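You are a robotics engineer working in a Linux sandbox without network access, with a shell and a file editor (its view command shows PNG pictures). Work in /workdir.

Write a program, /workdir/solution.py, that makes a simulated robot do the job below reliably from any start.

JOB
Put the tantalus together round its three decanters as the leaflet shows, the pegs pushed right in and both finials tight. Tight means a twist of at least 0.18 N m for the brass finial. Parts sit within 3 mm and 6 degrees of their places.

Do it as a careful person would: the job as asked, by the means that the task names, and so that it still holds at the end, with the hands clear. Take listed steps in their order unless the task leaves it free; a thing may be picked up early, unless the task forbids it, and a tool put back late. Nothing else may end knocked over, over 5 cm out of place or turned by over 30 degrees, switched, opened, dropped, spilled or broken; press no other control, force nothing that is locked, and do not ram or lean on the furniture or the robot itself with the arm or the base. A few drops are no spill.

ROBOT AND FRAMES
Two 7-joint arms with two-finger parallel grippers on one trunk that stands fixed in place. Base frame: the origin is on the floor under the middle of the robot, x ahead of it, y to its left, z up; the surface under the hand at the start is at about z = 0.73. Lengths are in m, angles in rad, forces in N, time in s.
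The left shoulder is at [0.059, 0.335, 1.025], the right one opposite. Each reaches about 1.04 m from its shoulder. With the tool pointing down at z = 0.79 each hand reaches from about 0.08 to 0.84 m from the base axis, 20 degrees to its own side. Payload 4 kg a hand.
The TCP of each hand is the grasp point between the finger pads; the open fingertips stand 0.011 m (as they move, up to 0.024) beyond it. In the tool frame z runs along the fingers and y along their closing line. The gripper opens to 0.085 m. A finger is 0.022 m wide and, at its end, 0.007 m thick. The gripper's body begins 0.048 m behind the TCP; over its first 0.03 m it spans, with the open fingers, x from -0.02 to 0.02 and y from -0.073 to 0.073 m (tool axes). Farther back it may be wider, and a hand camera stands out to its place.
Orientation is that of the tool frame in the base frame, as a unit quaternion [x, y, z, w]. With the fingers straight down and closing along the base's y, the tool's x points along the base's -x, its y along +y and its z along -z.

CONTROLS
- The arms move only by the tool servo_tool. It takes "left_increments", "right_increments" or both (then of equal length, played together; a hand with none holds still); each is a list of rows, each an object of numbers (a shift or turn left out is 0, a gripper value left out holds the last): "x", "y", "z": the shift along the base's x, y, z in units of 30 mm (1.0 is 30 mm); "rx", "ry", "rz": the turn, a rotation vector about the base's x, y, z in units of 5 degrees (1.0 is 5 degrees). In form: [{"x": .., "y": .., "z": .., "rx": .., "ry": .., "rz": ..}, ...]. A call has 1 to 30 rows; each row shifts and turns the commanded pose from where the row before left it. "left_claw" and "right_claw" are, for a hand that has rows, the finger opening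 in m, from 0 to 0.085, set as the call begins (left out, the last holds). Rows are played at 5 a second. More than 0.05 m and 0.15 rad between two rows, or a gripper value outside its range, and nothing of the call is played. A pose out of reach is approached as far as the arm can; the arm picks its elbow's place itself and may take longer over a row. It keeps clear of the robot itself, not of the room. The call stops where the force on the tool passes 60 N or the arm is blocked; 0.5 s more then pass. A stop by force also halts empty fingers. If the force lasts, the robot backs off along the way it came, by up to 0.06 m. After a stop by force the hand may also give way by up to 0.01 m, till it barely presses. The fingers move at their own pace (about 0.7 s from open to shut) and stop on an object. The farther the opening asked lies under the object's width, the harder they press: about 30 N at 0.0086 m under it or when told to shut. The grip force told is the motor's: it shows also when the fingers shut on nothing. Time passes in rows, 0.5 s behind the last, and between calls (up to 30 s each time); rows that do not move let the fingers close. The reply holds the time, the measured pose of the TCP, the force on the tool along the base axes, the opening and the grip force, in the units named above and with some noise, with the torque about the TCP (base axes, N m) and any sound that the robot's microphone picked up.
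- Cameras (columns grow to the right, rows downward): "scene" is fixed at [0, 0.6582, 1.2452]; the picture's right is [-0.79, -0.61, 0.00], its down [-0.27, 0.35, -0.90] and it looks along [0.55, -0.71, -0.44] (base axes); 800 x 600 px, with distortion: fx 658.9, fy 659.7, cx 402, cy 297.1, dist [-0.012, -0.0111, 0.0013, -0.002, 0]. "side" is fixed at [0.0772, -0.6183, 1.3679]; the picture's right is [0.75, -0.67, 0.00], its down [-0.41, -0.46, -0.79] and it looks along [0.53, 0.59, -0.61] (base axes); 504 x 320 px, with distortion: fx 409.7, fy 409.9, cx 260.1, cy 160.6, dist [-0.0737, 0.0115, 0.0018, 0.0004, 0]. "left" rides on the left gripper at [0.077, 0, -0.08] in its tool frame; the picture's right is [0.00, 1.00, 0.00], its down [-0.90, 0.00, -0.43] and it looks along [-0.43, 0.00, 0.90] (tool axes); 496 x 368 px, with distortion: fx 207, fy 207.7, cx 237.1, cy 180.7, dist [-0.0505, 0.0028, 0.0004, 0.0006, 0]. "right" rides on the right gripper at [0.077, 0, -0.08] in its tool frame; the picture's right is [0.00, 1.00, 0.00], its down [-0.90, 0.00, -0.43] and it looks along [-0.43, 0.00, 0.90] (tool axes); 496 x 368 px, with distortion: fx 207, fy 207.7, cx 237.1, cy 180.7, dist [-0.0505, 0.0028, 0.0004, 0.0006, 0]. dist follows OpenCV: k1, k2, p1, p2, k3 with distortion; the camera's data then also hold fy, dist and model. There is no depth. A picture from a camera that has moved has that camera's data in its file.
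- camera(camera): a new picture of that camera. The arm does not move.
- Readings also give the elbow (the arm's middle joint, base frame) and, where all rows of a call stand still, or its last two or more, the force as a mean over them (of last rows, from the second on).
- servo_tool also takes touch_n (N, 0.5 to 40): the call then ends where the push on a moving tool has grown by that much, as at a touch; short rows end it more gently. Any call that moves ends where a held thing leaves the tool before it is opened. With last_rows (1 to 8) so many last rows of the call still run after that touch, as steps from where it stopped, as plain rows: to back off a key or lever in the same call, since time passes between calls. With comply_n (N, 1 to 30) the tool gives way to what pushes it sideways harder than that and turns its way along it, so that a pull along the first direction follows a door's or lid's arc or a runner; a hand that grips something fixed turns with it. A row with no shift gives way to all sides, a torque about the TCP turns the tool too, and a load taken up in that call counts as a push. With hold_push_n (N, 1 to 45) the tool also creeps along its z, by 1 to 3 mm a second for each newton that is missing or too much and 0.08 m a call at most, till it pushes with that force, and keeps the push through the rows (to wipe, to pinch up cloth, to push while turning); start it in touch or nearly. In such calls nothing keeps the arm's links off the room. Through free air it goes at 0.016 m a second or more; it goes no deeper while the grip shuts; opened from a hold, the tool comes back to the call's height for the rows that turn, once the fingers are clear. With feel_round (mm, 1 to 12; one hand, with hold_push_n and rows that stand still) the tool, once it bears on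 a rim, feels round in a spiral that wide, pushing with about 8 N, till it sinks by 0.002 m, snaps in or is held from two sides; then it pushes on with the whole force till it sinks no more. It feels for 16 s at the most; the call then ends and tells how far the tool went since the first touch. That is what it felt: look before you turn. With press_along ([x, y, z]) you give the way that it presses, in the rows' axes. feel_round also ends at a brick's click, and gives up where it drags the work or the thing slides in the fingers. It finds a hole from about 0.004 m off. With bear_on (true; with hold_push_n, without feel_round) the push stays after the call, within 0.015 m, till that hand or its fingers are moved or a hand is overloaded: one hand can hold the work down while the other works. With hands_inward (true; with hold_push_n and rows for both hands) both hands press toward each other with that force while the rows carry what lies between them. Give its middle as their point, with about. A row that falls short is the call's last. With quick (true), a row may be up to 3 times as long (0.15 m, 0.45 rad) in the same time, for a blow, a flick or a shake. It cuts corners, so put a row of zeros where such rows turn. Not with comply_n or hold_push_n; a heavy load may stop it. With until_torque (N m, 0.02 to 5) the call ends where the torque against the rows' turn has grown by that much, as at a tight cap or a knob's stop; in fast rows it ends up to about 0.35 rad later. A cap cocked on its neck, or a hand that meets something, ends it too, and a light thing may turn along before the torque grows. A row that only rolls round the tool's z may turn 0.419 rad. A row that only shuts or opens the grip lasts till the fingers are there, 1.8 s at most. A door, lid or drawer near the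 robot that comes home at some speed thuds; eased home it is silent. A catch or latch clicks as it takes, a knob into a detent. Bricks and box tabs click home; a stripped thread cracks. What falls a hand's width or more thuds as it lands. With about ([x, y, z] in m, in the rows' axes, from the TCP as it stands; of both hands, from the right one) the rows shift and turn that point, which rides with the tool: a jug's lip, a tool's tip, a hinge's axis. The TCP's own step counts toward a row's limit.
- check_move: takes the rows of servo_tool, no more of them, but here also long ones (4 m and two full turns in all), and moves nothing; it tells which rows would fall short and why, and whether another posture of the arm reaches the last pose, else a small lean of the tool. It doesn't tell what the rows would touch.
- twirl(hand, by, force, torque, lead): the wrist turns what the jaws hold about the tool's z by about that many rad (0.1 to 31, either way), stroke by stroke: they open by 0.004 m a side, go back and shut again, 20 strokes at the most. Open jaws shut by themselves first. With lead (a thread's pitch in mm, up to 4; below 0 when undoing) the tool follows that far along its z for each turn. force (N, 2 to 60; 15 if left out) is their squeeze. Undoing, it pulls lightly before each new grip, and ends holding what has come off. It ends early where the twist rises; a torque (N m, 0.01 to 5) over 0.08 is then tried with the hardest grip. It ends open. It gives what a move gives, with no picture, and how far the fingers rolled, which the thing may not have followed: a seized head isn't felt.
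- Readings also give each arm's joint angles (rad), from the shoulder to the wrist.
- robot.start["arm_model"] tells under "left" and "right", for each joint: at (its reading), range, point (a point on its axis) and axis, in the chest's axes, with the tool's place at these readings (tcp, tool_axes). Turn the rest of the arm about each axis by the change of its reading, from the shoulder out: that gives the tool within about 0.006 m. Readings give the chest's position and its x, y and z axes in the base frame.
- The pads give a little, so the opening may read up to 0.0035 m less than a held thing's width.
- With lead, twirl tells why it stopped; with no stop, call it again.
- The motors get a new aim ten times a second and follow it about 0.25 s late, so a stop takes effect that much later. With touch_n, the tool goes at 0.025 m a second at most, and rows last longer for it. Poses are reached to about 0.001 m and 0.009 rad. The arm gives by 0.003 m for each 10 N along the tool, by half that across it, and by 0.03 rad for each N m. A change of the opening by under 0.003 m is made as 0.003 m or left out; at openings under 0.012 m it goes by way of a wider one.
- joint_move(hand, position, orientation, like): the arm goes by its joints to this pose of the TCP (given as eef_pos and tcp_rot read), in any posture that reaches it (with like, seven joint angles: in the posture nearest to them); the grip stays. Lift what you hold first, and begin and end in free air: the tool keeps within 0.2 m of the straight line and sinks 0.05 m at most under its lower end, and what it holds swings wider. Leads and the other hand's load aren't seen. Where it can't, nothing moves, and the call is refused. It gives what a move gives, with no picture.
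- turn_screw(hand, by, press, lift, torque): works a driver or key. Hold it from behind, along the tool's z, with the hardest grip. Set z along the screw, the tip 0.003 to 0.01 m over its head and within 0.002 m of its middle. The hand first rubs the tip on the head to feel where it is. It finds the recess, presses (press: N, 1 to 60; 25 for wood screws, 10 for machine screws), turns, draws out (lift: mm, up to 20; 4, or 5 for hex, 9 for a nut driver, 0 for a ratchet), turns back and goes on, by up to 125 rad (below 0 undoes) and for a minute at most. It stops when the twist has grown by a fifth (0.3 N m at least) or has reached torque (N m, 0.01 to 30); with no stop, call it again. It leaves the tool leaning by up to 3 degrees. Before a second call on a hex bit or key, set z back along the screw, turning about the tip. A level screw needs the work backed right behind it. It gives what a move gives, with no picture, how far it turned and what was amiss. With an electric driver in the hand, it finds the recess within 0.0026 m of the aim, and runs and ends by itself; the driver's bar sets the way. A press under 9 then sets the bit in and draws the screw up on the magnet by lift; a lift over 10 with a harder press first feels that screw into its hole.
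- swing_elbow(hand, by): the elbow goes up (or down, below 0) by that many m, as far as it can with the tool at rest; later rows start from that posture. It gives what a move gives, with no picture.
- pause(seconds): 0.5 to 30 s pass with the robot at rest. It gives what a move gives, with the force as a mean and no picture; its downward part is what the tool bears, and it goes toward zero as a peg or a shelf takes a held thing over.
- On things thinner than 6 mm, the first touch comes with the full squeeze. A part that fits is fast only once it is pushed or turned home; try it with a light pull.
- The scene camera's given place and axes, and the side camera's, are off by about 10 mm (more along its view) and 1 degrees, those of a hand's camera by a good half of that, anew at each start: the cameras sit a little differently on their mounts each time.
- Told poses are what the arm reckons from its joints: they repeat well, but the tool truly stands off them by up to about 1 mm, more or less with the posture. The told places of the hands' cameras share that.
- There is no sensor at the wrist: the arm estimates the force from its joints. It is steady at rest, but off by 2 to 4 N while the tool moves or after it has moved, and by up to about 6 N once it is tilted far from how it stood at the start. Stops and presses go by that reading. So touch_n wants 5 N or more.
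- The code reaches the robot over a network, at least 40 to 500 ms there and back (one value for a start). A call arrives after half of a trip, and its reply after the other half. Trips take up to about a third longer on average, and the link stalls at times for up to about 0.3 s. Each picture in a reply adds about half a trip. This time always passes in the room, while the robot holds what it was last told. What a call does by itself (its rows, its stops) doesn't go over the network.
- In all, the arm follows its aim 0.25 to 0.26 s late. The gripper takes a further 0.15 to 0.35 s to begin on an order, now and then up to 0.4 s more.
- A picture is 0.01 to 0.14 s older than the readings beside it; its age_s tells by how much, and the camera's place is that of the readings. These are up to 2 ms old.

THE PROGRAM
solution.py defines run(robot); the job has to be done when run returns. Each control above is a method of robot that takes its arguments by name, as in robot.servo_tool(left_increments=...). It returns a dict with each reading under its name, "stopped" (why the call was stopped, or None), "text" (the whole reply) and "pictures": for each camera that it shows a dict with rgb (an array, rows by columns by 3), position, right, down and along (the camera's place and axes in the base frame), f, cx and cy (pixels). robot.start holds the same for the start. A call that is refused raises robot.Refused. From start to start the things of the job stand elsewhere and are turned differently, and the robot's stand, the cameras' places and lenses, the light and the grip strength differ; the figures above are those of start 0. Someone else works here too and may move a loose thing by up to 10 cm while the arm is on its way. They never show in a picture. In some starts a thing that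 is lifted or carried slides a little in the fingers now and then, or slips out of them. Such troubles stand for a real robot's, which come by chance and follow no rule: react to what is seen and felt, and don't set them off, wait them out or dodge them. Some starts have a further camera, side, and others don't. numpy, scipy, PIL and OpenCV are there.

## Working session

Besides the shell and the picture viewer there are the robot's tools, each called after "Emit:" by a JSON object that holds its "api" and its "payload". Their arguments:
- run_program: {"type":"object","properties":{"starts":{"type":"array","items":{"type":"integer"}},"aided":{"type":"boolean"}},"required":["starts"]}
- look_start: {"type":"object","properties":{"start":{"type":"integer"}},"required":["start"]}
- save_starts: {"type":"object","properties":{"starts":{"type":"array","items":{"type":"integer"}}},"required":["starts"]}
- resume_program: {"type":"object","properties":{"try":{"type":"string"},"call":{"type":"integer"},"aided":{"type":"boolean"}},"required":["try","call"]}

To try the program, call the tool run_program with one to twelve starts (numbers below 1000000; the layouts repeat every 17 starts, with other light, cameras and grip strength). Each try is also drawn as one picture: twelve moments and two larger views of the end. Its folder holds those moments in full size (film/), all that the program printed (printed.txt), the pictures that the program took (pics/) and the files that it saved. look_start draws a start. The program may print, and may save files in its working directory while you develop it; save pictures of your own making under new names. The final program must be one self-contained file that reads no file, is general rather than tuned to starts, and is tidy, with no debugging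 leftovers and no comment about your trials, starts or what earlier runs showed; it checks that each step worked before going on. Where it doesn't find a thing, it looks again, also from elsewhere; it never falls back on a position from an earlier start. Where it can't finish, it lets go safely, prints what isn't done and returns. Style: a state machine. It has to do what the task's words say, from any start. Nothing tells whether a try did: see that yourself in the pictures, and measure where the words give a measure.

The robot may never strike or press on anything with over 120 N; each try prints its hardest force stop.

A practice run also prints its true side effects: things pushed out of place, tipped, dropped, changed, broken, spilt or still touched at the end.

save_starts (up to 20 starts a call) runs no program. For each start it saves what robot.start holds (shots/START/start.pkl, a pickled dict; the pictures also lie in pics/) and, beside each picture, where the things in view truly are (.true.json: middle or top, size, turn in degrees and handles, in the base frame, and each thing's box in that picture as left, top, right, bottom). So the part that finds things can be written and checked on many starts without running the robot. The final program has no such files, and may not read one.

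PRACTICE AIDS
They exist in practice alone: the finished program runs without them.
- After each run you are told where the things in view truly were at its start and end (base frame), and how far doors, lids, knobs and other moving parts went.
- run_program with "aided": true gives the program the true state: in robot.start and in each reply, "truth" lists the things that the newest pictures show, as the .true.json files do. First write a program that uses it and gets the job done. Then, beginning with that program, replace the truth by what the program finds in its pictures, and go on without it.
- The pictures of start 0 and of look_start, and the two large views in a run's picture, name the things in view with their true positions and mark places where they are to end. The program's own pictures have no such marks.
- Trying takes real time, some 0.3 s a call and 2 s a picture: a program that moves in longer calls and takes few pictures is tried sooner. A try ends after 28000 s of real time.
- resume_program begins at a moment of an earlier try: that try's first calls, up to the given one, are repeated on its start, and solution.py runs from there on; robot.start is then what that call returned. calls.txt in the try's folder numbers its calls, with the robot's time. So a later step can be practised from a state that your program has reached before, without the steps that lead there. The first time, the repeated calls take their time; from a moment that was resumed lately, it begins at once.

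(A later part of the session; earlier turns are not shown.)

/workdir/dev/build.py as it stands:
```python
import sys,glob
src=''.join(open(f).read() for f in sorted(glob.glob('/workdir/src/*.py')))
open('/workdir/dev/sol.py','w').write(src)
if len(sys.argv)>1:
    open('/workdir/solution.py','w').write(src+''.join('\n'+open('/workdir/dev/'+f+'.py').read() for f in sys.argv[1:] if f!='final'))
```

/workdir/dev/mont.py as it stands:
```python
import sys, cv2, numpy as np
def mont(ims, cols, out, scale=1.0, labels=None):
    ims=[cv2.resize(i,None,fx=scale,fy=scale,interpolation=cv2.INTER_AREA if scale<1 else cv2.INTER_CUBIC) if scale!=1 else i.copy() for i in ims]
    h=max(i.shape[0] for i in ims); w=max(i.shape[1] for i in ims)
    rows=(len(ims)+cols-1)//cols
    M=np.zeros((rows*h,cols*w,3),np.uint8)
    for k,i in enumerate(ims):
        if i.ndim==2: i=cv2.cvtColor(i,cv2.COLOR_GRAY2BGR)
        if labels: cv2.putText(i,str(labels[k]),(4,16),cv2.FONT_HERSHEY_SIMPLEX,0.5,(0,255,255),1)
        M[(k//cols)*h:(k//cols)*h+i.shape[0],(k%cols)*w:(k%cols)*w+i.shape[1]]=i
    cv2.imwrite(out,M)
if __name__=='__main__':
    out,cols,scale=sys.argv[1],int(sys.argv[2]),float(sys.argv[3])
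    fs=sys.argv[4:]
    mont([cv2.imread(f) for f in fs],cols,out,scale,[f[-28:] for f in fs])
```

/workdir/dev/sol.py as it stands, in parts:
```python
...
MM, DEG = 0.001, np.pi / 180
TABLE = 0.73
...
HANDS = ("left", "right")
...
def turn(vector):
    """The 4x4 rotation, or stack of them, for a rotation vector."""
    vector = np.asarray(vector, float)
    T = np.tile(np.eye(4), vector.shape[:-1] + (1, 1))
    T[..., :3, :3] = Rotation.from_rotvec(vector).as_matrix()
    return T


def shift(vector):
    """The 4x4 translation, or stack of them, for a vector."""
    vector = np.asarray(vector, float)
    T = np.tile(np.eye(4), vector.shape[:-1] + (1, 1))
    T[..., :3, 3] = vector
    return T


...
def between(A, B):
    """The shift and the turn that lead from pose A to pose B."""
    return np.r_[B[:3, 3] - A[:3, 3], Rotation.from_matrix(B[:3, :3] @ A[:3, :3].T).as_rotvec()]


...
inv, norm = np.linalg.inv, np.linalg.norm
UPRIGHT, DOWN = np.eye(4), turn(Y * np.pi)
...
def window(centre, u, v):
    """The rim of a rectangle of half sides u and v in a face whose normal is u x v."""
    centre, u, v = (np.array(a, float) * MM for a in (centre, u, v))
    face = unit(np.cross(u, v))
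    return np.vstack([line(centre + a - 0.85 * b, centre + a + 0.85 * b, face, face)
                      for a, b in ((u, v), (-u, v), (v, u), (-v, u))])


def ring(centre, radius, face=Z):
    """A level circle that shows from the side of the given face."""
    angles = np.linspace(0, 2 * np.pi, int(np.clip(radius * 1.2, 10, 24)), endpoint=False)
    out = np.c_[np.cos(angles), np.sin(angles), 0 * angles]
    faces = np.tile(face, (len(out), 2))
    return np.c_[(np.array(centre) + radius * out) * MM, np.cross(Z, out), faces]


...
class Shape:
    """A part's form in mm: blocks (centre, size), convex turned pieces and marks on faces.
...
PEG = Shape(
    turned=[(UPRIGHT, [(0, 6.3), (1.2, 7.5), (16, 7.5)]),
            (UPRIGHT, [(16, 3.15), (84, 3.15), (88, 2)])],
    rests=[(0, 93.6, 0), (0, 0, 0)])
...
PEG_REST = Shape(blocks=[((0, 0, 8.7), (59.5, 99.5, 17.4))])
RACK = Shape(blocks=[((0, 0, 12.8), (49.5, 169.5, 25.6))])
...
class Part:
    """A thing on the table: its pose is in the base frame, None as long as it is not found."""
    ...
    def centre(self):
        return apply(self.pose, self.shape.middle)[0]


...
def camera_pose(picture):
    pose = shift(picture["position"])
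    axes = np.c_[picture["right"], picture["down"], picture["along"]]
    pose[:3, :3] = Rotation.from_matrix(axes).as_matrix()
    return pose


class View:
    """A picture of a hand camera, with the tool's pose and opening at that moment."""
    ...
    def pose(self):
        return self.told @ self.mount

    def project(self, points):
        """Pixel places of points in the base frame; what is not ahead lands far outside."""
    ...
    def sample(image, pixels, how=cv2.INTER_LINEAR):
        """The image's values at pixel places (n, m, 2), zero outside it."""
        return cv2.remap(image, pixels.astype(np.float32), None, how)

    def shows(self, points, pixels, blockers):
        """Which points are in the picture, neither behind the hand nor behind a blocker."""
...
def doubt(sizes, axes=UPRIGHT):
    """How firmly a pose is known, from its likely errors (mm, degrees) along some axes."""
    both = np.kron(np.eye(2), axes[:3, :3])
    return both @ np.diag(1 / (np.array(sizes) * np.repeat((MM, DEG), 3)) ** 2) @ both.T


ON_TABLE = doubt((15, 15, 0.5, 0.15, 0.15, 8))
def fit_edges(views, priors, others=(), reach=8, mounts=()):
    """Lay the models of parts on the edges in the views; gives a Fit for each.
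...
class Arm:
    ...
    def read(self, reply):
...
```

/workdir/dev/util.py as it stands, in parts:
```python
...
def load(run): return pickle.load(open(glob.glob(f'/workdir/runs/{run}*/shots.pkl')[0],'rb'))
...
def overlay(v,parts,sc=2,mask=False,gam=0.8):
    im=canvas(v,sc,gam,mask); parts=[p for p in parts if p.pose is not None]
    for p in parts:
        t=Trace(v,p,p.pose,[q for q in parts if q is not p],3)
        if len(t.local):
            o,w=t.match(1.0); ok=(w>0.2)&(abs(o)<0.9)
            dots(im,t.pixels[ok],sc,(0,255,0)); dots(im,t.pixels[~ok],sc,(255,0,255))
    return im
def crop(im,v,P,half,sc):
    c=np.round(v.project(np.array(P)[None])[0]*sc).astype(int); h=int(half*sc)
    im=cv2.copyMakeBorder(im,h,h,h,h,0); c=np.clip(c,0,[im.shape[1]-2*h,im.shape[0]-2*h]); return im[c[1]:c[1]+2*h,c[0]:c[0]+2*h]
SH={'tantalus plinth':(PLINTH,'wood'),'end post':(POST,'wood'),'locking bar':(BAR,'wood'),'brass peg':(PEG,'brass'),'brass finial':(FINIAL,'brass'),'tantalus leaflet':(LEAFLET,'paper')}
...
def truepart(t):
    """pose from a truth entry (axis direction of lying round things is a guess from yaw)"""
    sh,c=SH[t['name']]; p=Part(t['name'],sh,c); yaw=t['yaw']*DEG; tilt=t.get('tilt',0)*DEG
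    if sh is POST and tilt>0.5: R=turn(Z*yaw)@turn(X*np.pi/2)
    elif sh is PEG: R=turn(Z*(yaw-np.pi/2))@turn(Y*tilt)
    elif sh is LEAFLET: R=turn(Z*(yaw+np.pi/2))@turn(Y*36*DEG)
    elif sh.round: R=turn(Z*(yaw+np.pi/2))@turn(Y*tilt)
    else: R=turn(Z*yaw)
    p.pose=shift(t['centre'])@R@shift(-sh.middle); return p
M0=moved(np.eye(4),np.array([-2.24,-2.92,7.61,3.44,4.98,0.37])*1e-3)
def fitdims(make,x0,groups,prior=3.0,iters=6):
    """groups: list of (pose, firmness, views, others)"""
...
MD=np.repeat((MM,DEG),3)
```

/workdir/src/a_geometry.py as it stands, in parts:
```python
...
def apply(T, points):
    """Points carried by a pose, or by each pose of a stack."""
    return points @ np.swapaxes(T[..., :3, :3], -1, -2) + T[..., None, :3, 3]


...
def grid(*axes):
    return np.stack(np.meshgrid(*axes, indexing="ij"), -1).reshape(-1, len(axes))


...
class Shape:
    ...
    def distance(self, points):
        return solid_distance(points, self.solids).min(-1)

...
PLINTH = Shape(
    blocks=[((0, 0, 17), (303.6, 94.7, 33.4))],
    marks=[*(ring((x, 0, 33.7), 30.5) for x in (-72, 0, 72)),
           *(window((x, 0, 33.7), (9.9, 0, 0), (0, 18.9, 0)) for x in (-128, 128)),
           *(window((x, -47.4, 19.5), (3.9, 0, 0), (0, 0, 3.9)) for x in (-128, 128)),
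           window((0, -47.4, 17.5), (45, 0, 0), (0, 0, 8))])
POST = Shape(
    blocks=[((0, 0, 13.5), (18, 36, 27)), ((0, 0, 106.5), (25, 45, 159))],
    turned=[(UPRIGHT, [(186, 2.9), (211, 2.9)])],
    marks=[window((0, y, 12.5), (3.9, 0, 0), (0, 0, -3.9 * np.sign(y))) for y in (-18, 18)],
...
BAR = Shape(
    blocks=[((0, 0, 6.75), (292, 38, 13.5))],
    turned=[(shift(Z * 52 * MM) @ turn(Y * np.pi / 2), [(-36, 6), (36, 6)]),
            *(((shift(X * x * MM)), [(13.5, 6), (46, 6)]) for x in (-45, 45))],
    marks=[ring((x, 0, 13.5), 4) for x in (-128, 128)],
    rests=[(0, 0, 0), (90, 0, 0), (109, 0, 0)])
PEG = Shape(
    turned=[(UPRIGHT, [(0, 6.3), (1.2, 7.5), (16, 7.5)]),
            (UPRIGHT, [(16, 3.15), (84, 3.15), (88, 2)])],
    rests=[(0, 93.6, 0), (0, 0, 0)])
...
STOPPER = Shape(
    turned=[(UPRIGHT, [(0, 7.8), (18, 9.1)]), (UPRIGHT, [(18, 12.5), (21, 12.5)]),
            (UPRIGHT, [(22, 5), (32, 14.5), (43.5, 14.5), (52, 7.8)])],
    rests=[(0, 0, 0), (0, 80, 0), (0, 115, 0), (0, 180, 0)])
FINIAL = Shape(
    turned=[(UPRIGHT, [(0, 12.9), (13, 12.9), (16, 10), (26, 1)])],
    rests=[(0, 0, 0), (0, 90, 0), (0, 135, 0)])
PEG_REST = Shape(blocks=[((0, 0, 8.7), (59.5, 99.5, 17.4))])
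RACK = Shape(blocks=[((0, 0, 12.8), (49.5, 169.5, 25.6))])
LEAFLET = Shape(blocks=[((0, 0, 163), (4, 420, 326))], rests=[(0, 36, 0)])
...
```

Emit:
{"api": "run_program", "payload": {"starts": [9,14,15,16], "aided": true}}

```text
start 9: the program ran to its end; ended at 101 s after 71 calls; force stops 0; side effects: none; picture: runs/018_start9/film.png
truly, at the start (base frame, m): tantalus plinth middle [0.538, -0.01, 0.747], turned -90.0 degrees; green decanter middle [0.714, 0.243, 0.797], turned -171.0 degrees; green stopper middle [0.416, 0.09, 0.756], turned 40.0 degrees; red decanter middle [0.59, 0.303, 0.797], turned -100.0 degrees; red stopper middle [0.443, 0.173, 0.756], turned -148.0 degrees; blue decanter middle [0.561, 0.212, 0.797], turned 22.0 degrees; blue stopper middle [0.441, 0.263, 0.756], turned -29.0 degrees; locking bar middle [0.65, -0.002, 0.759], turned -89.0 degrees; end post middle [0.532, -0.21, 0.753], turned 90.0 degrees; brass peg middle [0.385, 0.018, 0.746], turned 90.0 degrees; end post middle [0.551, -0.306, 0.753], turned 76.0 degrees; brass peg middle [0.385, -0.038, 0.746], turned 90.0 degrees; brass finial middle [0.355, -0.118, 0.743], turned 67.0 degrees; brass finial middle [0.412, -0.327, 0.743], turned 119.0 degrees
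truly, at the end (base frame, m): tantalus plinth middle [0.538, -0.01, 0.747], turned -90.0 degrees; green decanter middle [0.714, 0.243, 0.797], turned -171.0 degrees; green stopper middle [0.416, 0.09, 0.756], turned 40.0 degrees; red decanter middle [0.59, 0.303, 0.797], turned -100.0 degrees; red stopper middle [0.443, 0.173, 0.756], turned -148.0 degrees; blue decanter middle [0.561, 0.212, 0.797], turned 22.0 degrees; blue stopper middle [0.441, 0.263, 0.756], turned -29.0 degrees; locking bar middle [0.65, -0.002, 0.759], turned -89.0 degrees; end post middle [0.532, -0.21, 0.753], turned 90.0 degrees; brass peg middle [0.385, 0.018, 0.746], turned 90.0 degrees; end post middle [0.551, -0.306, 0.753], turned 76.0 degrees; brass peg middle [0.385, -0.038, 0.746], turned 90.0 degrees; brass finial middle [0.355, -0.118, 0.743], turned 67.0 degrees; brass finial middle [0.412, -0.327, 0.743], turned 119.0 degrees
time 101.2

start 14: the program ran to its end; ended at 90 s after 71 calls; force stops 0; side effects: none; picture: runs/018_start14/film.png
truly, at the start (base frame, m): tantalus plinth middle [0.568, 0.032, 0.747], turned -90.0 degrees; green decanter middle [0.656, 0.328, 0.797], turned 51.0 degrees; green stopper middle [0.422, 0.109, 0.756], turned 30.0 degrees; red decanter middle [0.474, 0.252, 0.797], turned -118.0 degrees; red stopper middle [0.44, 0.177, 0.756], turned -4.0 degrees; blue decanter middle [0.529, 0.354, 0.797], turned -37.0 degrees; blue stopper middle [0.554, 0.267, 0.756], turned -116.0 degrees; locking bar middle [0.663, 0.102, 0.759], turned 94.0 degrees; end post middle [0.529, -0.163, 0.753], turned 95.0 degrees; brass peg middle [0.385, 0.068, 0.746], turned 90.0 degrees; end post middle [0.617, -0.245, 0.753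], turned 100.0 degrees; brass peg middle [0.385, 0.012, 0.746], turned 90.0 degrees; brass finial middle [0.391, -0.08, 0.743], turned 101.0 degrees; brass finial middle [0.433, -0.243, 0.743], turned 109.0 degrees; tantalus leaflet middle [0.848, -0.044, 0.863], turned -93.0 degrees
truly, at the end (base frame, m): tantalus plinth middle [0.568, 0.032, 0.747], turned -90.0 degrees; green decanter middle [0.656, 0.328, 0.797], turned 51.0 degrees; green stopper middle [0.422, 0.109, 0.756], turned 30.0 degrees; red decanter middle [0.474, 0.252, 0.797], turned -118.0 degrees; red stopper middle [0.44, 0.177, 0.756], turned -4.0 degrees; blue decanter middle [0.529, 0.354, 0.797], turned -37.0 degrees; blue stopper middle [0.554, 0.267, 0.756], turned -116.0 degrees; locking bar middle [0.663, 0.102, 0.759], turned 94.0 degrees; end post middle [0.529, -0.163, 0.753], turned 95.0 degrees; brass peg middle [0.385, 0.068, 0.746], turned 90.0 degrees; end post middle [0.617, -0.245, 0.753], turned 100.0 degrees; brass peg middle [0.385, 0.012, 0.746], turned 90.0 degrees; brass finial middle [0.391, -0.08, 0.743], turned 101.0 degrees; brass finial middle [0.433, -0.243, 0.743], turned 109.0 degrees
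time 89.8

start 15: the program ran to its end; ended at 107 s after 71 calls; force stops 0; side effects: none; picture: runs/018_start15/film.png
truly, at the start (base frame, m): tantalus plinth middle [0.597, -0.144, 0.747], turned -92.0 degrees; green decanter middle [0.782, 0.097, 0.797], turned -168.0 degrees; green stopper middle [0.613, 0.087, 0.756], turned 59.0 degrees; red decanter middle [0.493, 0.061, 0.797], turned 91.0 degrees; red stopper middle [0.469, 0.158, 0.756], turned 43.0 degrees; blue decanter middle [0.691, 0.121, 0.797], turned 114.0 degrees; blue stopper middle [0.572, 0.15, 0.756], turned 78.0 degrees; locking bar middle [0.713, -0.176, 0.759], turned -91.0 degrees; end post middle [0.578, -0.378, 0.753], turned 81.0 degrees; brass peg middle [0.435, -0.132, 0.746], turned 90.0 degrees; end post middle [0.676, -0.483, 0.753], turned 114.0 degrees; brass peg middle [0.435, -0.188, 0.746], turned 90.0 degrees; brass finial middle [0.413, -0.249, 0.743], turned 71.0 degrees; brass finial middle [0.485, -0.275, 0.743], turned 16.0 degrees
truly, at the end (base frame, m): tantalus plinth middle [0.597, -0.144, 0.747], turned -92.0 degrees; green decanter middle [0.782, 0.097, 0.797], turned -168.0 degrees; green stopper middle [0.613, 0.087, 0.756], turned 59.0 degrees; red decanter middle [0.493, 0.061, 0.797], turned 91.0 degrees; red stopper middle [0.469, 0.158, 0.756], turned 43.0 degrees; blue decanter middle [0.691, 0.121, 0.797], turned 114.0 degrees; blue stopper middle [0.572, 0.15, 0.756], turned 78.0 degrees; locking bar middle [0.713, -0.176, 0.759], turned -91.0 degrees; end post middle [0.578, -0.378, 0.753], turned 81.0 degrees; brass peg middle [0.435, -0.132, 0.746], turned 90.0 degrees; end post middle [0.676, -0.483, 0.753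], turned 114.0 degrees; brass peg middle [0.435, -0.188, 0.746], turned 90.0 degrees; brass finial middle [0.413, -0.249, 0.743], turned 71.0 degrees; brass finial middle [0.485, -0.275, 0.743], turned 16.0 degrees
time 106.5

start 16: the program ran to its end; ended at 90 s after 71 calls; force stops 0; side effects: none; picture: runs/018_start16/film.png
truly, at the start (base frame, m): tantalus plinth middle [0.615, -0.058, 0.747], turned -91.0 degrees; green decanter middle [0.854, 0.224, 0.797], turned -128.0 degrees; green stopper middle [0.788, 0.132, 0.756], turned -148.0 degrees; red decanter middle [0.556, 0.18, 0.797], turned 83.0 degrees; red stopper middle [0.759, 0.208, 0.756], turned -39.0 degrees; blue decanter middle [0.668, 0.166, 0.797], turned -124.0 degrees; blue stopper middle [0.448, 0.024, 0.756], turned -30.0 degrees; locking bar middle [0.772, -0.065, 0.759], turned -78.0 degrees; end post middle [0.561, -0.248, 0.753], turned 92.0 degrees; brass peg middle [0.485, -0.032, 0.746], turned 90.0 degrees; end post middle [0.733, -0.366, 0.753], turned 112.0 degrees; brass peg middle [0.485, -0.088, 0.746], turned 90.0 degrees; brass finial middle [0.441, -0.173, 0.743], turned 28.0 degrees; brass finial middle [0.431, -0.335, 0.743], turned 48.0 degrees
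truly, at the end (base frame, m): tantalus plinth middle [0.615, -0.058, 0.747], turned -91.0 degrees; green decanter middle [0.854, 0.224, 0.797], turned -128.0 degrees; green stopper middle [0.788, 0.132, 0.756], turned -148.0 degrees; red decanter middle [0.556, 0.18, 0.797], turned 83.0 degrees; red stopper middle [0.759, 0.208, 0.756], turned -39.0 degrees; blue decanter middle [0.668, 0.166, 0.797], turned -124.0 degrees; blue stopper middle [0.448, 0.024, 0.756], turned -30.0 degrees; locking bar middle [0.772, -0.065, 0.759], turned -78.0 degrees; end post middle [0.561, -0.248, 0.753], turned 92.0 degrees; brass peg middle [0.485, -0.032, 0.746], turned 90.0 degrees; end post middle [0.733, -0.366, 0.753], turned 112.0 degrees; brass peg middle [0.485, -0.088, 0.746], turned 90.0 degrees; brass finial middle [0.441, -0.173, 0.743], turned 28.0 degrees; brass finial middle [0.431, -0.335, 0.743], turned 48.0 degrees
time 89.7
```

```bash
cd /workdir/dev && cat >> util.py <<'E'
def surveyrun(n): return sorted(glob.glob(f'/workdir/runs/01[678]_start{n}'))[-1]
def surveydata(n,calibrated=True):
    S=pickle.load(open(surveyrun(n)+'/shots.pkl','rb'))
    M={h:np.eye(4) for h in HANDS}
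    if calibrated: M=pickle.load(open('/workdir/dev/mounts.pkl','rb'))[n]
    V=[]
    for s in S:
        v=View(s,M[s['cam']],camera_pose(s)@inv(s['camt']),s['r_'+s['cam']+'_width']); v.tag=s['tag']; v.hand=s['cam']; V.append(v)
    T={}
    for s in S:
        for t in s['truth']:
            if t['name'] in SH: T[(t['name'],tuple(t['centre']))]=t
    parts=[truepart(t) for t in T.values()]
    pegs=[p.centre for p in parts if p.shape is PEG]; mid=np.mean(pegs,0)*(1,1,0)+Z*TABLE
    for name,sh,off in (('peg rest',PEG_REST,(0.003,0,0)),('rack',RACK,(-0.022,0.215,0))):
        p=Part(name,sh,'pale',False); p.pose=shift(mid+off); parts.append(p)
    return V,M,parts
def named(parts,name): return [p for p in parts if name in p.name]
E
cat > t6.py <<'E'
from util import *
MM_={}
for n in range(17):
    V,M,parts=surveydata(n,False); pl=named(parts,'plinth')[0]; p0=pl.pose.copy(); t=time.time()
    f=fit_edges(V,{pl:ON_TABLE},parts,reach=12,mounts=list(M.values())); 
    f=fit_edges(V,{pl:ON_TABLE},parts,reach=6,mounts=list(M.values())); 
    print(n,len(parts),round(f[0].share,2),f[0].count,(between(p0,f[0].pose)/MD).round(2),*[(between(UPRIGHT,m)/MD).round(1) for m in M.values()],round(time.time()-t,1))
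    MM_[n]=M
pickle.dump(MM_,open('mounts.pkl','wb'))
E
python3 t6.py
```

```text
0 17 0.94 3003 [-0.08  0.43  0.53  0.03  0.06  0.06] [-2.3 -2.1  7.2  0.3  0.3 -0.1] [-0.3  5.6  4.7  0.3 -0.3  0.2] 1.1
1 17 0.91 3445 [-0.14  0.42  0.09  0.01 -0.04  0.08] [ 4.3 -2.3 -2.1 -0.2  0.3 -0.1] [-2.3  1.4  8.8  0.5 -0.4  0.1] 1.1
2 17 0.9 3036 [-0.45  0.26  0.12  0.03  0.   -0.21] [-3.4  0.9  0.1 -0.2  0.2  0.1] [ 6.5  1.8  0.4 -0.5 -0.2  0. ] 1.2
3 17 0.86 3096 [ 0.79 -0.28  0.62 -0.08 -0.01  0.05] [-2.1 -1.  -1.   0.  -0.5 -0.3] [-0.9 -1.9 -4.2 -0.5  0.3 -0.3] 1.1
4 17 0.9 3555 [-0.62  0.66  0.03  0.05 -0.02 -0.05] [ 1.5  2.6  1.9  0.  -0.  -0. ] [ 4.2 -0.3 -5.6  0.1  0.2 -0.2] 1.1
5 17 0.9 3456 [-0.43  0.47 -0.1   0.02 -0.03 -0.42] [-4.2  4.4 -6.1  0.3  0.4 -0.5] [-1.2  3.2 -3.5  0.1  0.2  0.1] 1.3
6 17 0.9 3506 [ 0.26 -0.02  0.09  0.03 -0.   -0.27] [ 5.3  4.8 -0.5 -0.4  0.3 -0.4] [-3.  -0.4 -2.2 -0.4  0.   0.1] 1.3
7 17 0.86 3214 [ 0.36 -0.41 -0.17 -0.09  0.04  0.55] [ 4.8  8.3 -4.6  0.3  0.  -0.6] [-0.   6.2 -4.8 -0.2 -0.1 -0.3] 1.2
8 17 0.88 3180 [ 0.77 -0.5   0.33  0.01 -0.03 -0.55] [-1.9 -0.6  4.3 -0.8 -0.1  0.3] [ 1.2 -0.6 -1.8 -0.2 -0.1  0.5] 1.2
9 17 0.92 3108 [ 0.1   0.12  0.55 -0.02 -0.02  0.09] [ 2.5  2.6  3.4  0.1  0.3 -0.2] [ 1.1  0.4  3.5 -0.1  0.7  0.3] 1.8
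10 17 0.91 3160 [0.   1.05 0.12 0.05 0.02 0.41] [ 2.3  3.   5.8 -0.2  0.2  0.1] [ 0.6 -4.3  1.  -0.3  0.2 -0.2] 1.5
11 17 0.89 3158 [-0.23  0.04  0.4  -0.05 -0.02  0.5 ] [-1.4  4.7  1.5 -0.2 -0.1 -0.6] [ 0.9 -3.5  2.8 -0.7  0.3 -0.4] 1.1
12 17 0.9 2892 [-0.04 -0.83  0.02 -0.03  0.03  0.31] [-0.8  6.  11.3 -0.3  0.4  0.5] [ 2.6  3.3 -0.2 -0.3 -0.1 -0.1] 1.1
13 17 0.92 3133 [ 0.17 -0.26  0.13 -0.    0.03 -0.17] [ 2.1  2.6 -3.6  0.2 -0.3  0.1] [ 0.9  5.1 -7.8 -0.2  0.1 -0.3] 1.1
14 17 0.9 3188 [ 0.31  0.31 -0.41  0.05  0.01 -0.34] [  4.    4.4 -12.6   0.1   0.4   0.4] [ 2.7  6.4  1.4 -0.1 -0.2  0.7] 1.1
15 17 0.9 2974 [ 0.11 -0.71  0.29 -0.02 -0.03 -0.45] [ 6.7 -4.3  3.1 -0.3  0.1  0.2] [-1.6  4.8 -3.2 -0.3  0.3  0.3] 1.3
16 17 0.91 3105 [-0.45 -0.02  0.16  0.09  0.01  0.09] [1.3 5.  2.5 0.2 0.  0.1] [ 8.1  2.4 -2.7 -0.2  0.2  0.7] 1.7
```

```bash
cd /workdir/dev && cat > t7.py <<'E'
from util import *
D=[surveydata(n) for n in (0,2,9,12,14,16)]
def groups(name,F=ON_TABLE,maxd=0.3):
    G=[]
    for V,M,parts in D:
        for p in named(parts,name):
            G.append((p.pose,F,[v for v in V if norm(v.pose[:3,3]-p.centre)<maxd],[q for q in parts if q is not p]))
    return G
import io,contextlib
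def quiet(*a,**k):
    b=io.StringIO()
    with contextlib.redirect_stdout(b): r=fitdims(*a,**k)
    L=b.getvalue().splitlines(); print(L[0]); print('  mean moved',np.mean([between(g[0],P)/MD for g,P in zip(a[2],r[1])],0)); return r
FIX=doubt((.4,.4,.3,.15,.15,.5))
def post(x):
    tw,td,tl,bw,bd,top,sr,st,hz=x
    return Shape(blocks=[((0,0,tl/2),(tw,td,tl)),((0,0,(tl+top)/2),(bw,bd,top-tl))],turned=[(UPRIGHT,[(top,sr),(st,sr)])],marks=[window((0,y,hz),(3.9,0,0),(0,0,-3.9*np.sign(y))) for y in (-td/2,td/2)])
quiet(post,[18,36,27,25,45,186,2.9,211,12.5],groups('post',FIX))
def bar(x):
    L,W,T,hz,r,lx,hr=x
    return Shape(blocks=[((0,0,T/2),(L,W,T))],turned=[(shift(Z*hz*MM)@turn(Y*np.pi/2),[(-36,r),(36,r)]),*((shift(X*s*lx*MM),[(T,r),(46,r)]) for s in(-1,1))],marks=[ring((s*128,0,T),hr) for s in (-1,1)])
quiet(bar,[292,38,13.5,52,6,45,4],groups('bar',FIX))
def fin(x):
    r,h,r2,h2,r3,top=x
    return Shape(turned=[(UPRIGHT,[(0,r),(h,r),(h2,r2),(top,r3)])])
quiet(fin,[12.9,13,10,16,1.5,26],groups('finial',FIX))
def peg(x):
    r,h,rs,L=x
    return Shape(turned=[(UPRIGHT,[(0,r-1.2),(1.2,r),(h,r)]),(UPRIGHT,[(h,rs),(L-4,rs),(L,2)])])
quiet(peg,[7.5,16,3.15,88],groups('brass peg',FIX))
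for nm,x0 in (('rest',[59.5,99.5,17.4]),('rack',[49.5,169.5,25.6])):
    quiet(lambda x:Shape(blocks=[((0,0,x[2]/2),tuple(x))]),x0,groups(nm,doubt((3,3,.1,.1,.1,1))))
V,M,parts=D[0]
ims=[]
for nm in ('post','finial','brass peg','bar','rack','stopper'):
    p=named(parts,nm)[0]; W=sorted([v for v in V if v.shows(p.centre[None],v.project(p.centre[None]),[])[0]],key=lambda v:norm(v.pose[:3,3]-p.centre))[:3]
    for v in W: ims.append(crop(overlay(v,parts,3),v,p.centre,44,3))
mont(ims,6,'../view/a.png')
E
python3 t7.py
```

```text
x [ 17.2  36.4  25.9  24.4  45.2 185.1   2.7 210.   10.8] sd [0.3 0.4 0.3 0.1 0.1 0.2 0.1 0.2 0.3] n 1113 inl 0.89
  mean moved [ 0.1   0.05 -0.24 -0.02  0.05 -0.18]
x [292.   37.4  13.5  49.8   5.7  45.    4.1] sd [0.1 0.1 0.1 0.1 0.  0.  0. ] n 4607 inl 0.73
  mean moved [ 0.04  0.14  0.02  0.   -0.06  0.1 ]
x [13.1 13.4 10.  15.5  1.1 27. ] sd [0.1 0.3 3.  1.8 1.8 1.7] n 358 inl 0.73
  mean moved [ 0.1   0.05 -0.06  0.01  0.    0.  ]
x [ 7.7 14.3  3.5 87.4] sd [0.  0.3 0.  0.1] n 3682 inl 0.69
  mean moved [-0.14  0.05  0.24  0.    0.01  0.14]
x [59.2 99.3 18. ] sd [0.1 0.1 0.1] n 1818 inl 0.79
  mean moved [-0.09  0.2  -0.05  0.01 -0.01 -0.05]
x [ 49.1 168.5  24.9] sd [2.5 2.5 0.6] n 29 inl 1.0
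  mean moved [-0.14  0.33  0.   -0.    0.    0.1 ]
```

View /workdir/view/a.png

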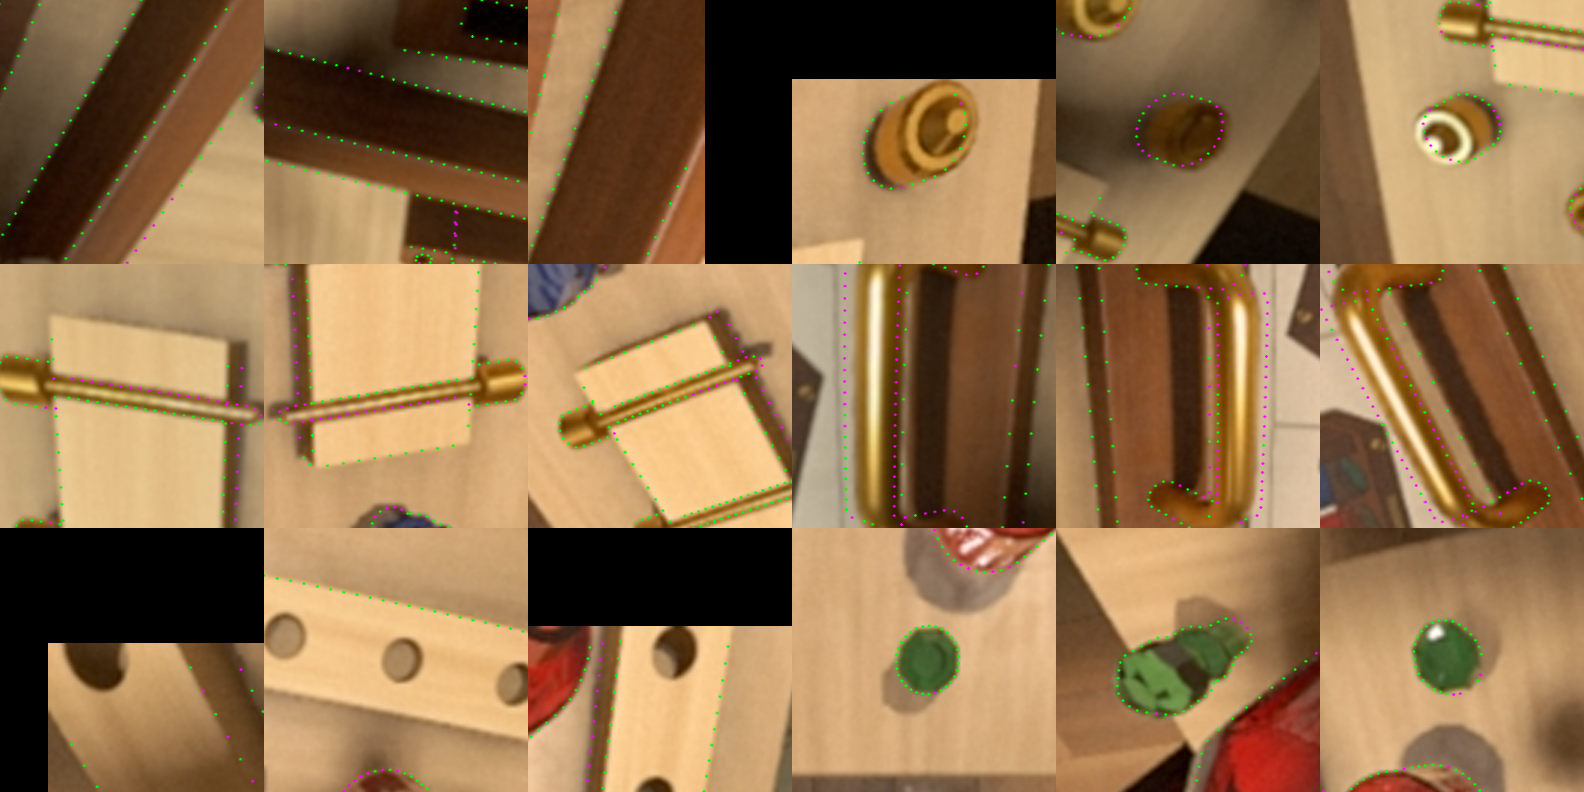

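```bash
cd /workdir/dev && python3 - <<'E'
s=open('t7.py').read()
a=s.index('quiet(post,'); b=s.index('def bar'); s=s[:a]+"quiet(post,[17.5,36,26,24.4,45,185,2.7,210,11],groups('post',FIX,0.35))\n"+s[b:s.index('quiet(bar')]+'''
x,_=quiet(bar,[292,37.5,13.5,48.5,6,45,4],groups('bar',FIX))
V,M,parts=D[0]
ims=[]
named(parts,'bar')[0].shape=bar(x)
for nm in ('bar','rack'):
    p=named(parts,nm)[0]; W=sorted([v for v in V if v.shows(p.centre[None],v.project(p.centre[None]),[])[0]],key=lambda v:norm(v.pose[:3,3]-p.centre))[:6:2]
    for v in W: ims.append(crop(overlay(v,parts,3),v,p.centre,85,3))
mont(ims,3,'../view/a.png')
'''
open('t7.py','w').write(s)
E
python3 t7.py
```

```text
x [ 17.6  36.4  26.1  24.5  44.7 184.7   2.7 209.7  11.3] sd [0.1 0.1 0.1 0.1 0.1 0.1 0.  0.2 0.1] n 3243 inl 0.88
  mean moved [ 0.27 -0.13 -0.2   0.01  0.04 -0.13]
x [292.   37.4  13.5  49.6   5.7  45.    4.1] sd [0.1 0.1 0.1 0.1 0.  0.  0. ] n 4604 inl 0.72
  mean moved [ 0.03  0.13  0.03  0.01 -0.04  0.1 ]
```

View /workdir/view/a.png

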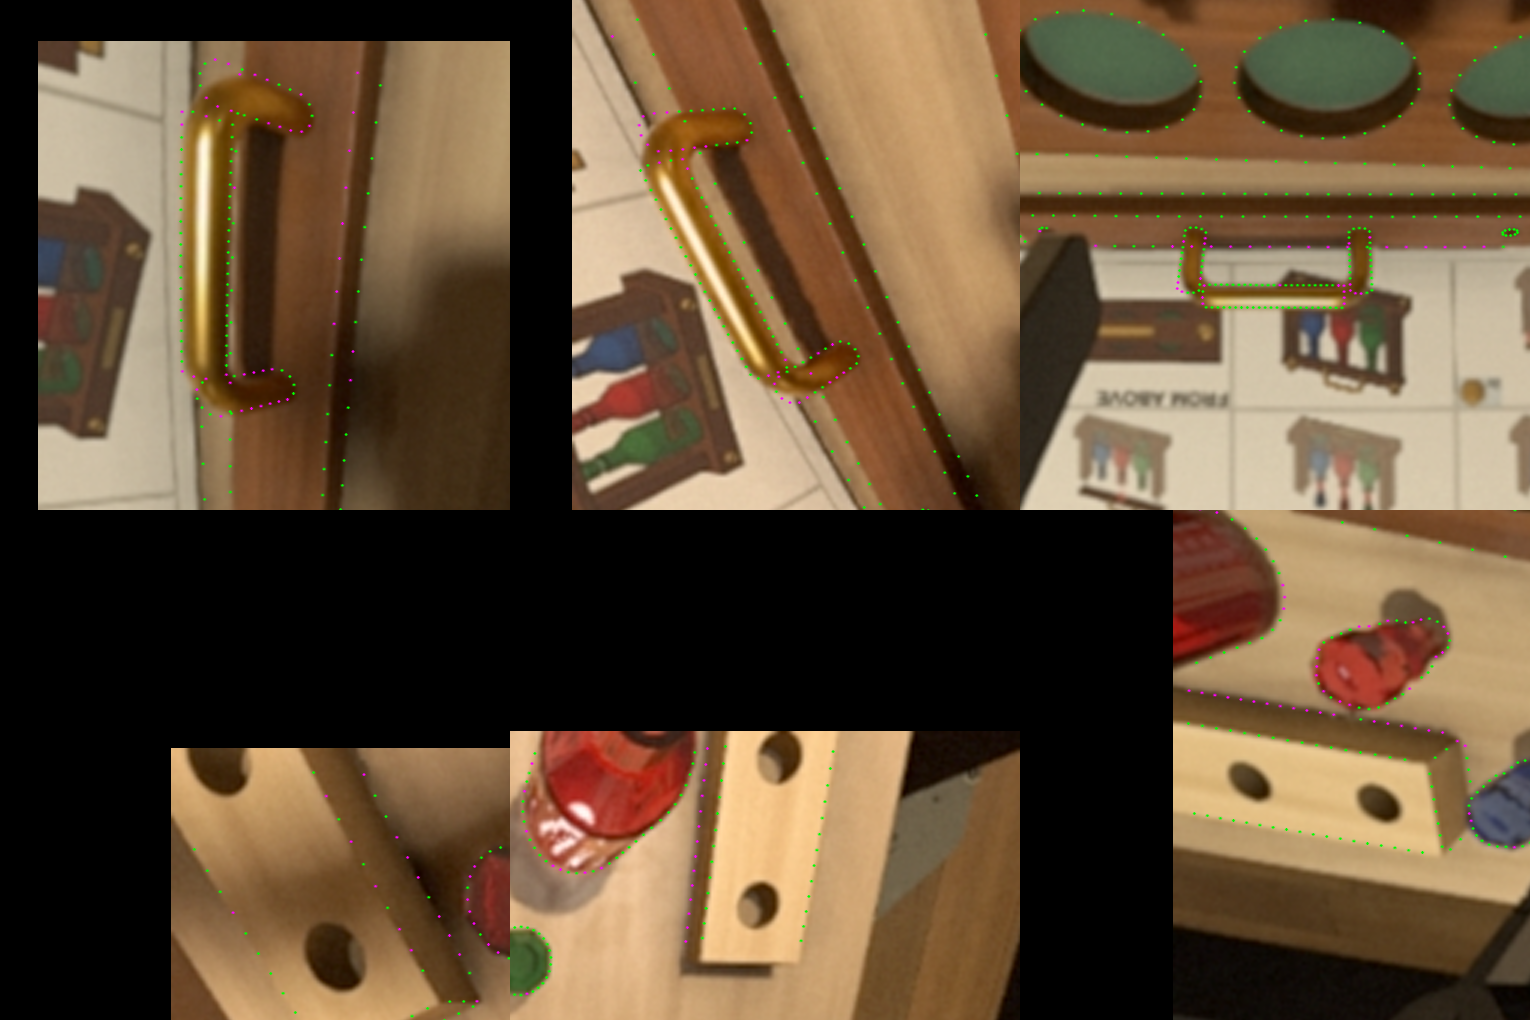

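```bash
cd /workdir && python3 - <<'E'
p='src/a_geometry.py'; s=open(p).read()
s=s.replace("((0, 0, 13.5), (18, 36, 27)), ((0, 0, 106.5), (25, 45, 159))","((0, 0, 13.7), (17.6, 36.2, 26.6)), ((0, 0, 106.4), (24.6, 45, 158.8))").replace("[(186, 2.9), (211, 2.9)]","[(186, 2.75), (211, 2.75)]")
s=s.replace("(292, 38, 13.5))","(292, 37.5, 13.5))").replace("shift(Z * 52 * MM) @ turn(Y * np.pi / 2), [(-36, 6), (36, 6)])","shift(Z * 49.7 * MM) @ turn(Y * np.pi / 2), [(-34, 5.8), (34, 5.8)])").replace("*(((shift(X * x * MM)), [(13.5, 6), (46, 6)])","*((shift(X * x * MM), [(13.5, 5.8), (40, 5.8)])")
s=s.replace("[(0, 6.3), (1.2, 7.5), (16, 7.5)]","[(0, 6.4), (1.2, 7.6), (14.8, 7.6)]").replace("[(16, 3.15), (84, 3.15), (88, 2)]","[(14.8, 3.45), (84, 3.45), (87.7, 2)]")
s=s.replace("[(0, 12.9), (13, 12.9), (16, 10), (26, 1)]","[(0, 13), (13.3, 13), (15.5, 10), (26.5, 1.2)]")
s=s.replace("(0, 0, 8.7), (59.5, 99.5, 17.4)","(0, 0, 8.9), (59.4, 99.4, 17.8)")
open(p,'w').write(s)
E
cd dev && sed -i "s/p.pose=shift(t\['centre'\])@R@shift(-sh.middle)/p.pose=shift(t['centre'])@R@shift(-sh.middle*(1 if sh is not BAR else np.array([1,1,29\/27.75])))/" util.py && cat > t8.py <<'E'
from util import *
rng=np.random.default_rng(0)
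def inside(shape,n=150,inset=2.5*MM):
    P=rng.uniform(shape.low,shape.high,(20000,3)); return P[shape.distance(P)<-inset][:n]
rows=[]
for n in range(17):
    V,M,parts=surveydata(n)
    pm=named(parts,'rest')[0].centre; pl=named(parts,'plinth')[0]
    TP=grid(np.arange(pm[0]-0.07,pm[0]+0.35,0.01),np.arange(pm[1]-0.35,pm[1]+0.3,0.01),[TABLE])
    for h in HANDS:
        W=[v for v in V if v.hand==h]; G=grid(np.arange(0.5,0.7,0.01),np.arange(-0.5,0.2,0.01),[TABLE]); L=[]
        for v in W[:6]:
            px=v.project(G); ok=v.shows(G,px,[]); L.append(v.sample(v.light,px[None])[0][ok])
        L=np.vstack(L); L=L[L[:,1]>np.median(L[:,1])]; ref=np.median(L,0)
        if h=='left': print(n,ref,end=' ')
        else: print(ref)
        for v in W:
            def add(name,P,bl):
                px=v.project(P); ok=v.shows(P,px,bl)
                if ok.any():
                    c=v.sample(v.light,px[None])[0][ok]; c=np.log(c/ref+0.012)
                    for r in c: rows.append((name,n,r[0]-r[1],r[2]-r[1],r.mean()))
            for p in parts:
                if p.shape in (LEAFLET,): continue
                P=inside(p.shape,60,2*MM if p.shape is PEG else 4*MM)
                if p.shape is PLINTH: P=grid(np.r_[-0.146,-0.111,0.111,0.146],np.linspace(-0.04,0.04,8),[0.034])
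                if p.shape is BAR: P=grid(np.r_[-0.11,-0.09,-0.07,0.07,0.09,0.11],np.linspace(-0.01,0.01,3),[0.013])
                if p.shape is PEG: P=grid([0],[0],np.r_[0.004,0.008,0.012])
                if p.colour=='pale': P=grid(np.r_[-0.018,0.018],np.r_[-0.04,-0.01,0,0.01,0.04],[p.shape.high[2]])
                add(p.colour+('S' if p.shape is STOPPER else 'P' if p.shape is PEG else ''),apply(p.pose,P),[(q.shape.solids,q.pose,4*MM) for q in parts if q is not p])
            add('table',TP[rng.choice(len(TP),200)],[(q.shape.solids,q.pose,6*MM) for q in parts]+[(q.shape.solids,shift(Z*0.02)@q.pose,6*MM) for q in parts])
pickle.dump(rows,open('col.pkl','wb'))
names=sorted({r[0] for r in rows}); ims=[]
for nm in names:
    A=np.array([r[2:] for r in rows if r[0]==nm]); print(nm,len(A),*[np.percentile(A[:,k],[5,25,50,75,95]).round(2) for k in range(3)])
    t=[]
    for a,b,ra,rb in ((0,1,(-2,3),(-2,3)),(0,2,(-2,3),(-4,1))):
        H=np.histogram2d(A[:,b],A[:,a],100,[rb,ra])[0][::-1]; H=(np.sqrt(H/H.max())*255).astype(np.uint8); H=cv2.applyColorMap(cv2.resize(H,(200,200),interpolation=0),cv2.COLORMAP_INFERNO)
        for k in range(0,200,40): H[k,:]=H[:,k]=90
        t.append(H)
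    ims.append(np.vstack(t))
mont(ims,6,'../view/a.png',1.2,names)
E
python3 t8.py
```

```text
0 [0.52 0.27 0.1 ] [0.48 0.3  0.13]
1 [0.66 0.42 0.19] [0.43 0.29 0.13]
2 [0.41 0.24 0.1 ] [0.32 0.17 0.07]
3 [0.28 0.16 0.07] [0.34 0.21 0.09]
4 [0.71 0.41 0.16] [0.55 0.35 0.15]
5 [0.42 0.28 0.13] [0.43 0.24 0.11]
6 [0.57 0.33 0.14] [0.5  0.29 0.12]
7 [0.39 0.24 0.1 ] [0.47 0.27 0.11]
8 [0.3  0.18 0.08] [0.33 0.23 0.12]
9 [0.24 0.16 0.08] [0.33 0.21 0.1 ]
10 [0.36 0.2  0.09] [0.38 0.22 0.09]
11 [0.4  0.24 0.11] [0.33 0.2  0.09]
12 [0.48 0.31 0.14] [0.51 0.31 0.13]
13 [0.35 0.21 0.09] [0.58 0.34 0.15]
14 [0.24 0.13 0.06] [0.37 0.23 0.1 ]
15 [0.38 0.23 0.1 ] [0.22 0.12 0.05]
16 [0.34 0.19 0.07] [0.35 0.21 0.08]
blue 10051 [-0.72 -0.48 -0.3  -0.15  0.  ] [0.51 0.99 1.4  1.81 2.25] [-3.35 -2.75 -2.29 -1.92 -1.32]
blueS 11200 [-0.68 -0.56 -0.44 -0.28 -0.06] [0.57 1.1  1.36 1.69 2.09] [-3.04 -2.48 -2.08 -1.69 -1.1 ]
brass 23970 [-0.3   0.23  0.5   0.61  0.72] [-2.45 -2.09 -1.71 -1.05  0.32] [-2.94 -2.13 -1.66 -0.97  0.88]
brassP 1388 [-0.28 -0.02  0.19  0.41  0.68] [-2.32 -1.63 -1.04 -0.48  0.18] [-2.68 -1.77 -0.81  0.01  0.92]
green 8808 [-2.09 -1.66 -1.21 -0.83 -0.47] [-1.92 -1.51 -1.16 -0.83 -0.47] [-3.62 -3.13 -2.75 -2.38 -1.8 ]
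greenS 12815 [-1.77 -1.49 -1.33 -1.07 -0.57] [-1.51 -1.19 -1.04 -0.86 -0.46] [-3.14 -2.63 -2.24 -1.79 -1.2 ]
pale 4363 [-0.11 -0.06 -0.04 -0.01  0.26] [-0.51 -0.11 -0.08 -0.05  0.01] [-1.94  0.2   0.44  0.63  0.87]
red 10659 [0.54 1.21 1.81 2.45 3.32] [-0.36 -0.17 -0.06  0.08  0.31] [-3.42 -2.94 -2.5  -2.06 -1.2 ]
redS 12390 [1.22 1.76 2.11 2.34 2.83] [-0.27 -0.06  0.06  0.16  0.33] [-3.13 -2.65 -2.31 -1.95 -1.49]
table 16054 [-0.08 -0.02  0.01  0.06  0.31] [-0.46 -0.08 -0.03  0.02  0.11] [-2.95 -0.56 -0.14  0.15  0.53]
wood 32828 [0.32 0.61 0.71 0.78 0.89] [-0.94 -0.73 -0.57 -0.36  0.1 ] [-3.84 -3.23 -2.22 -1.61 -0.88]
```

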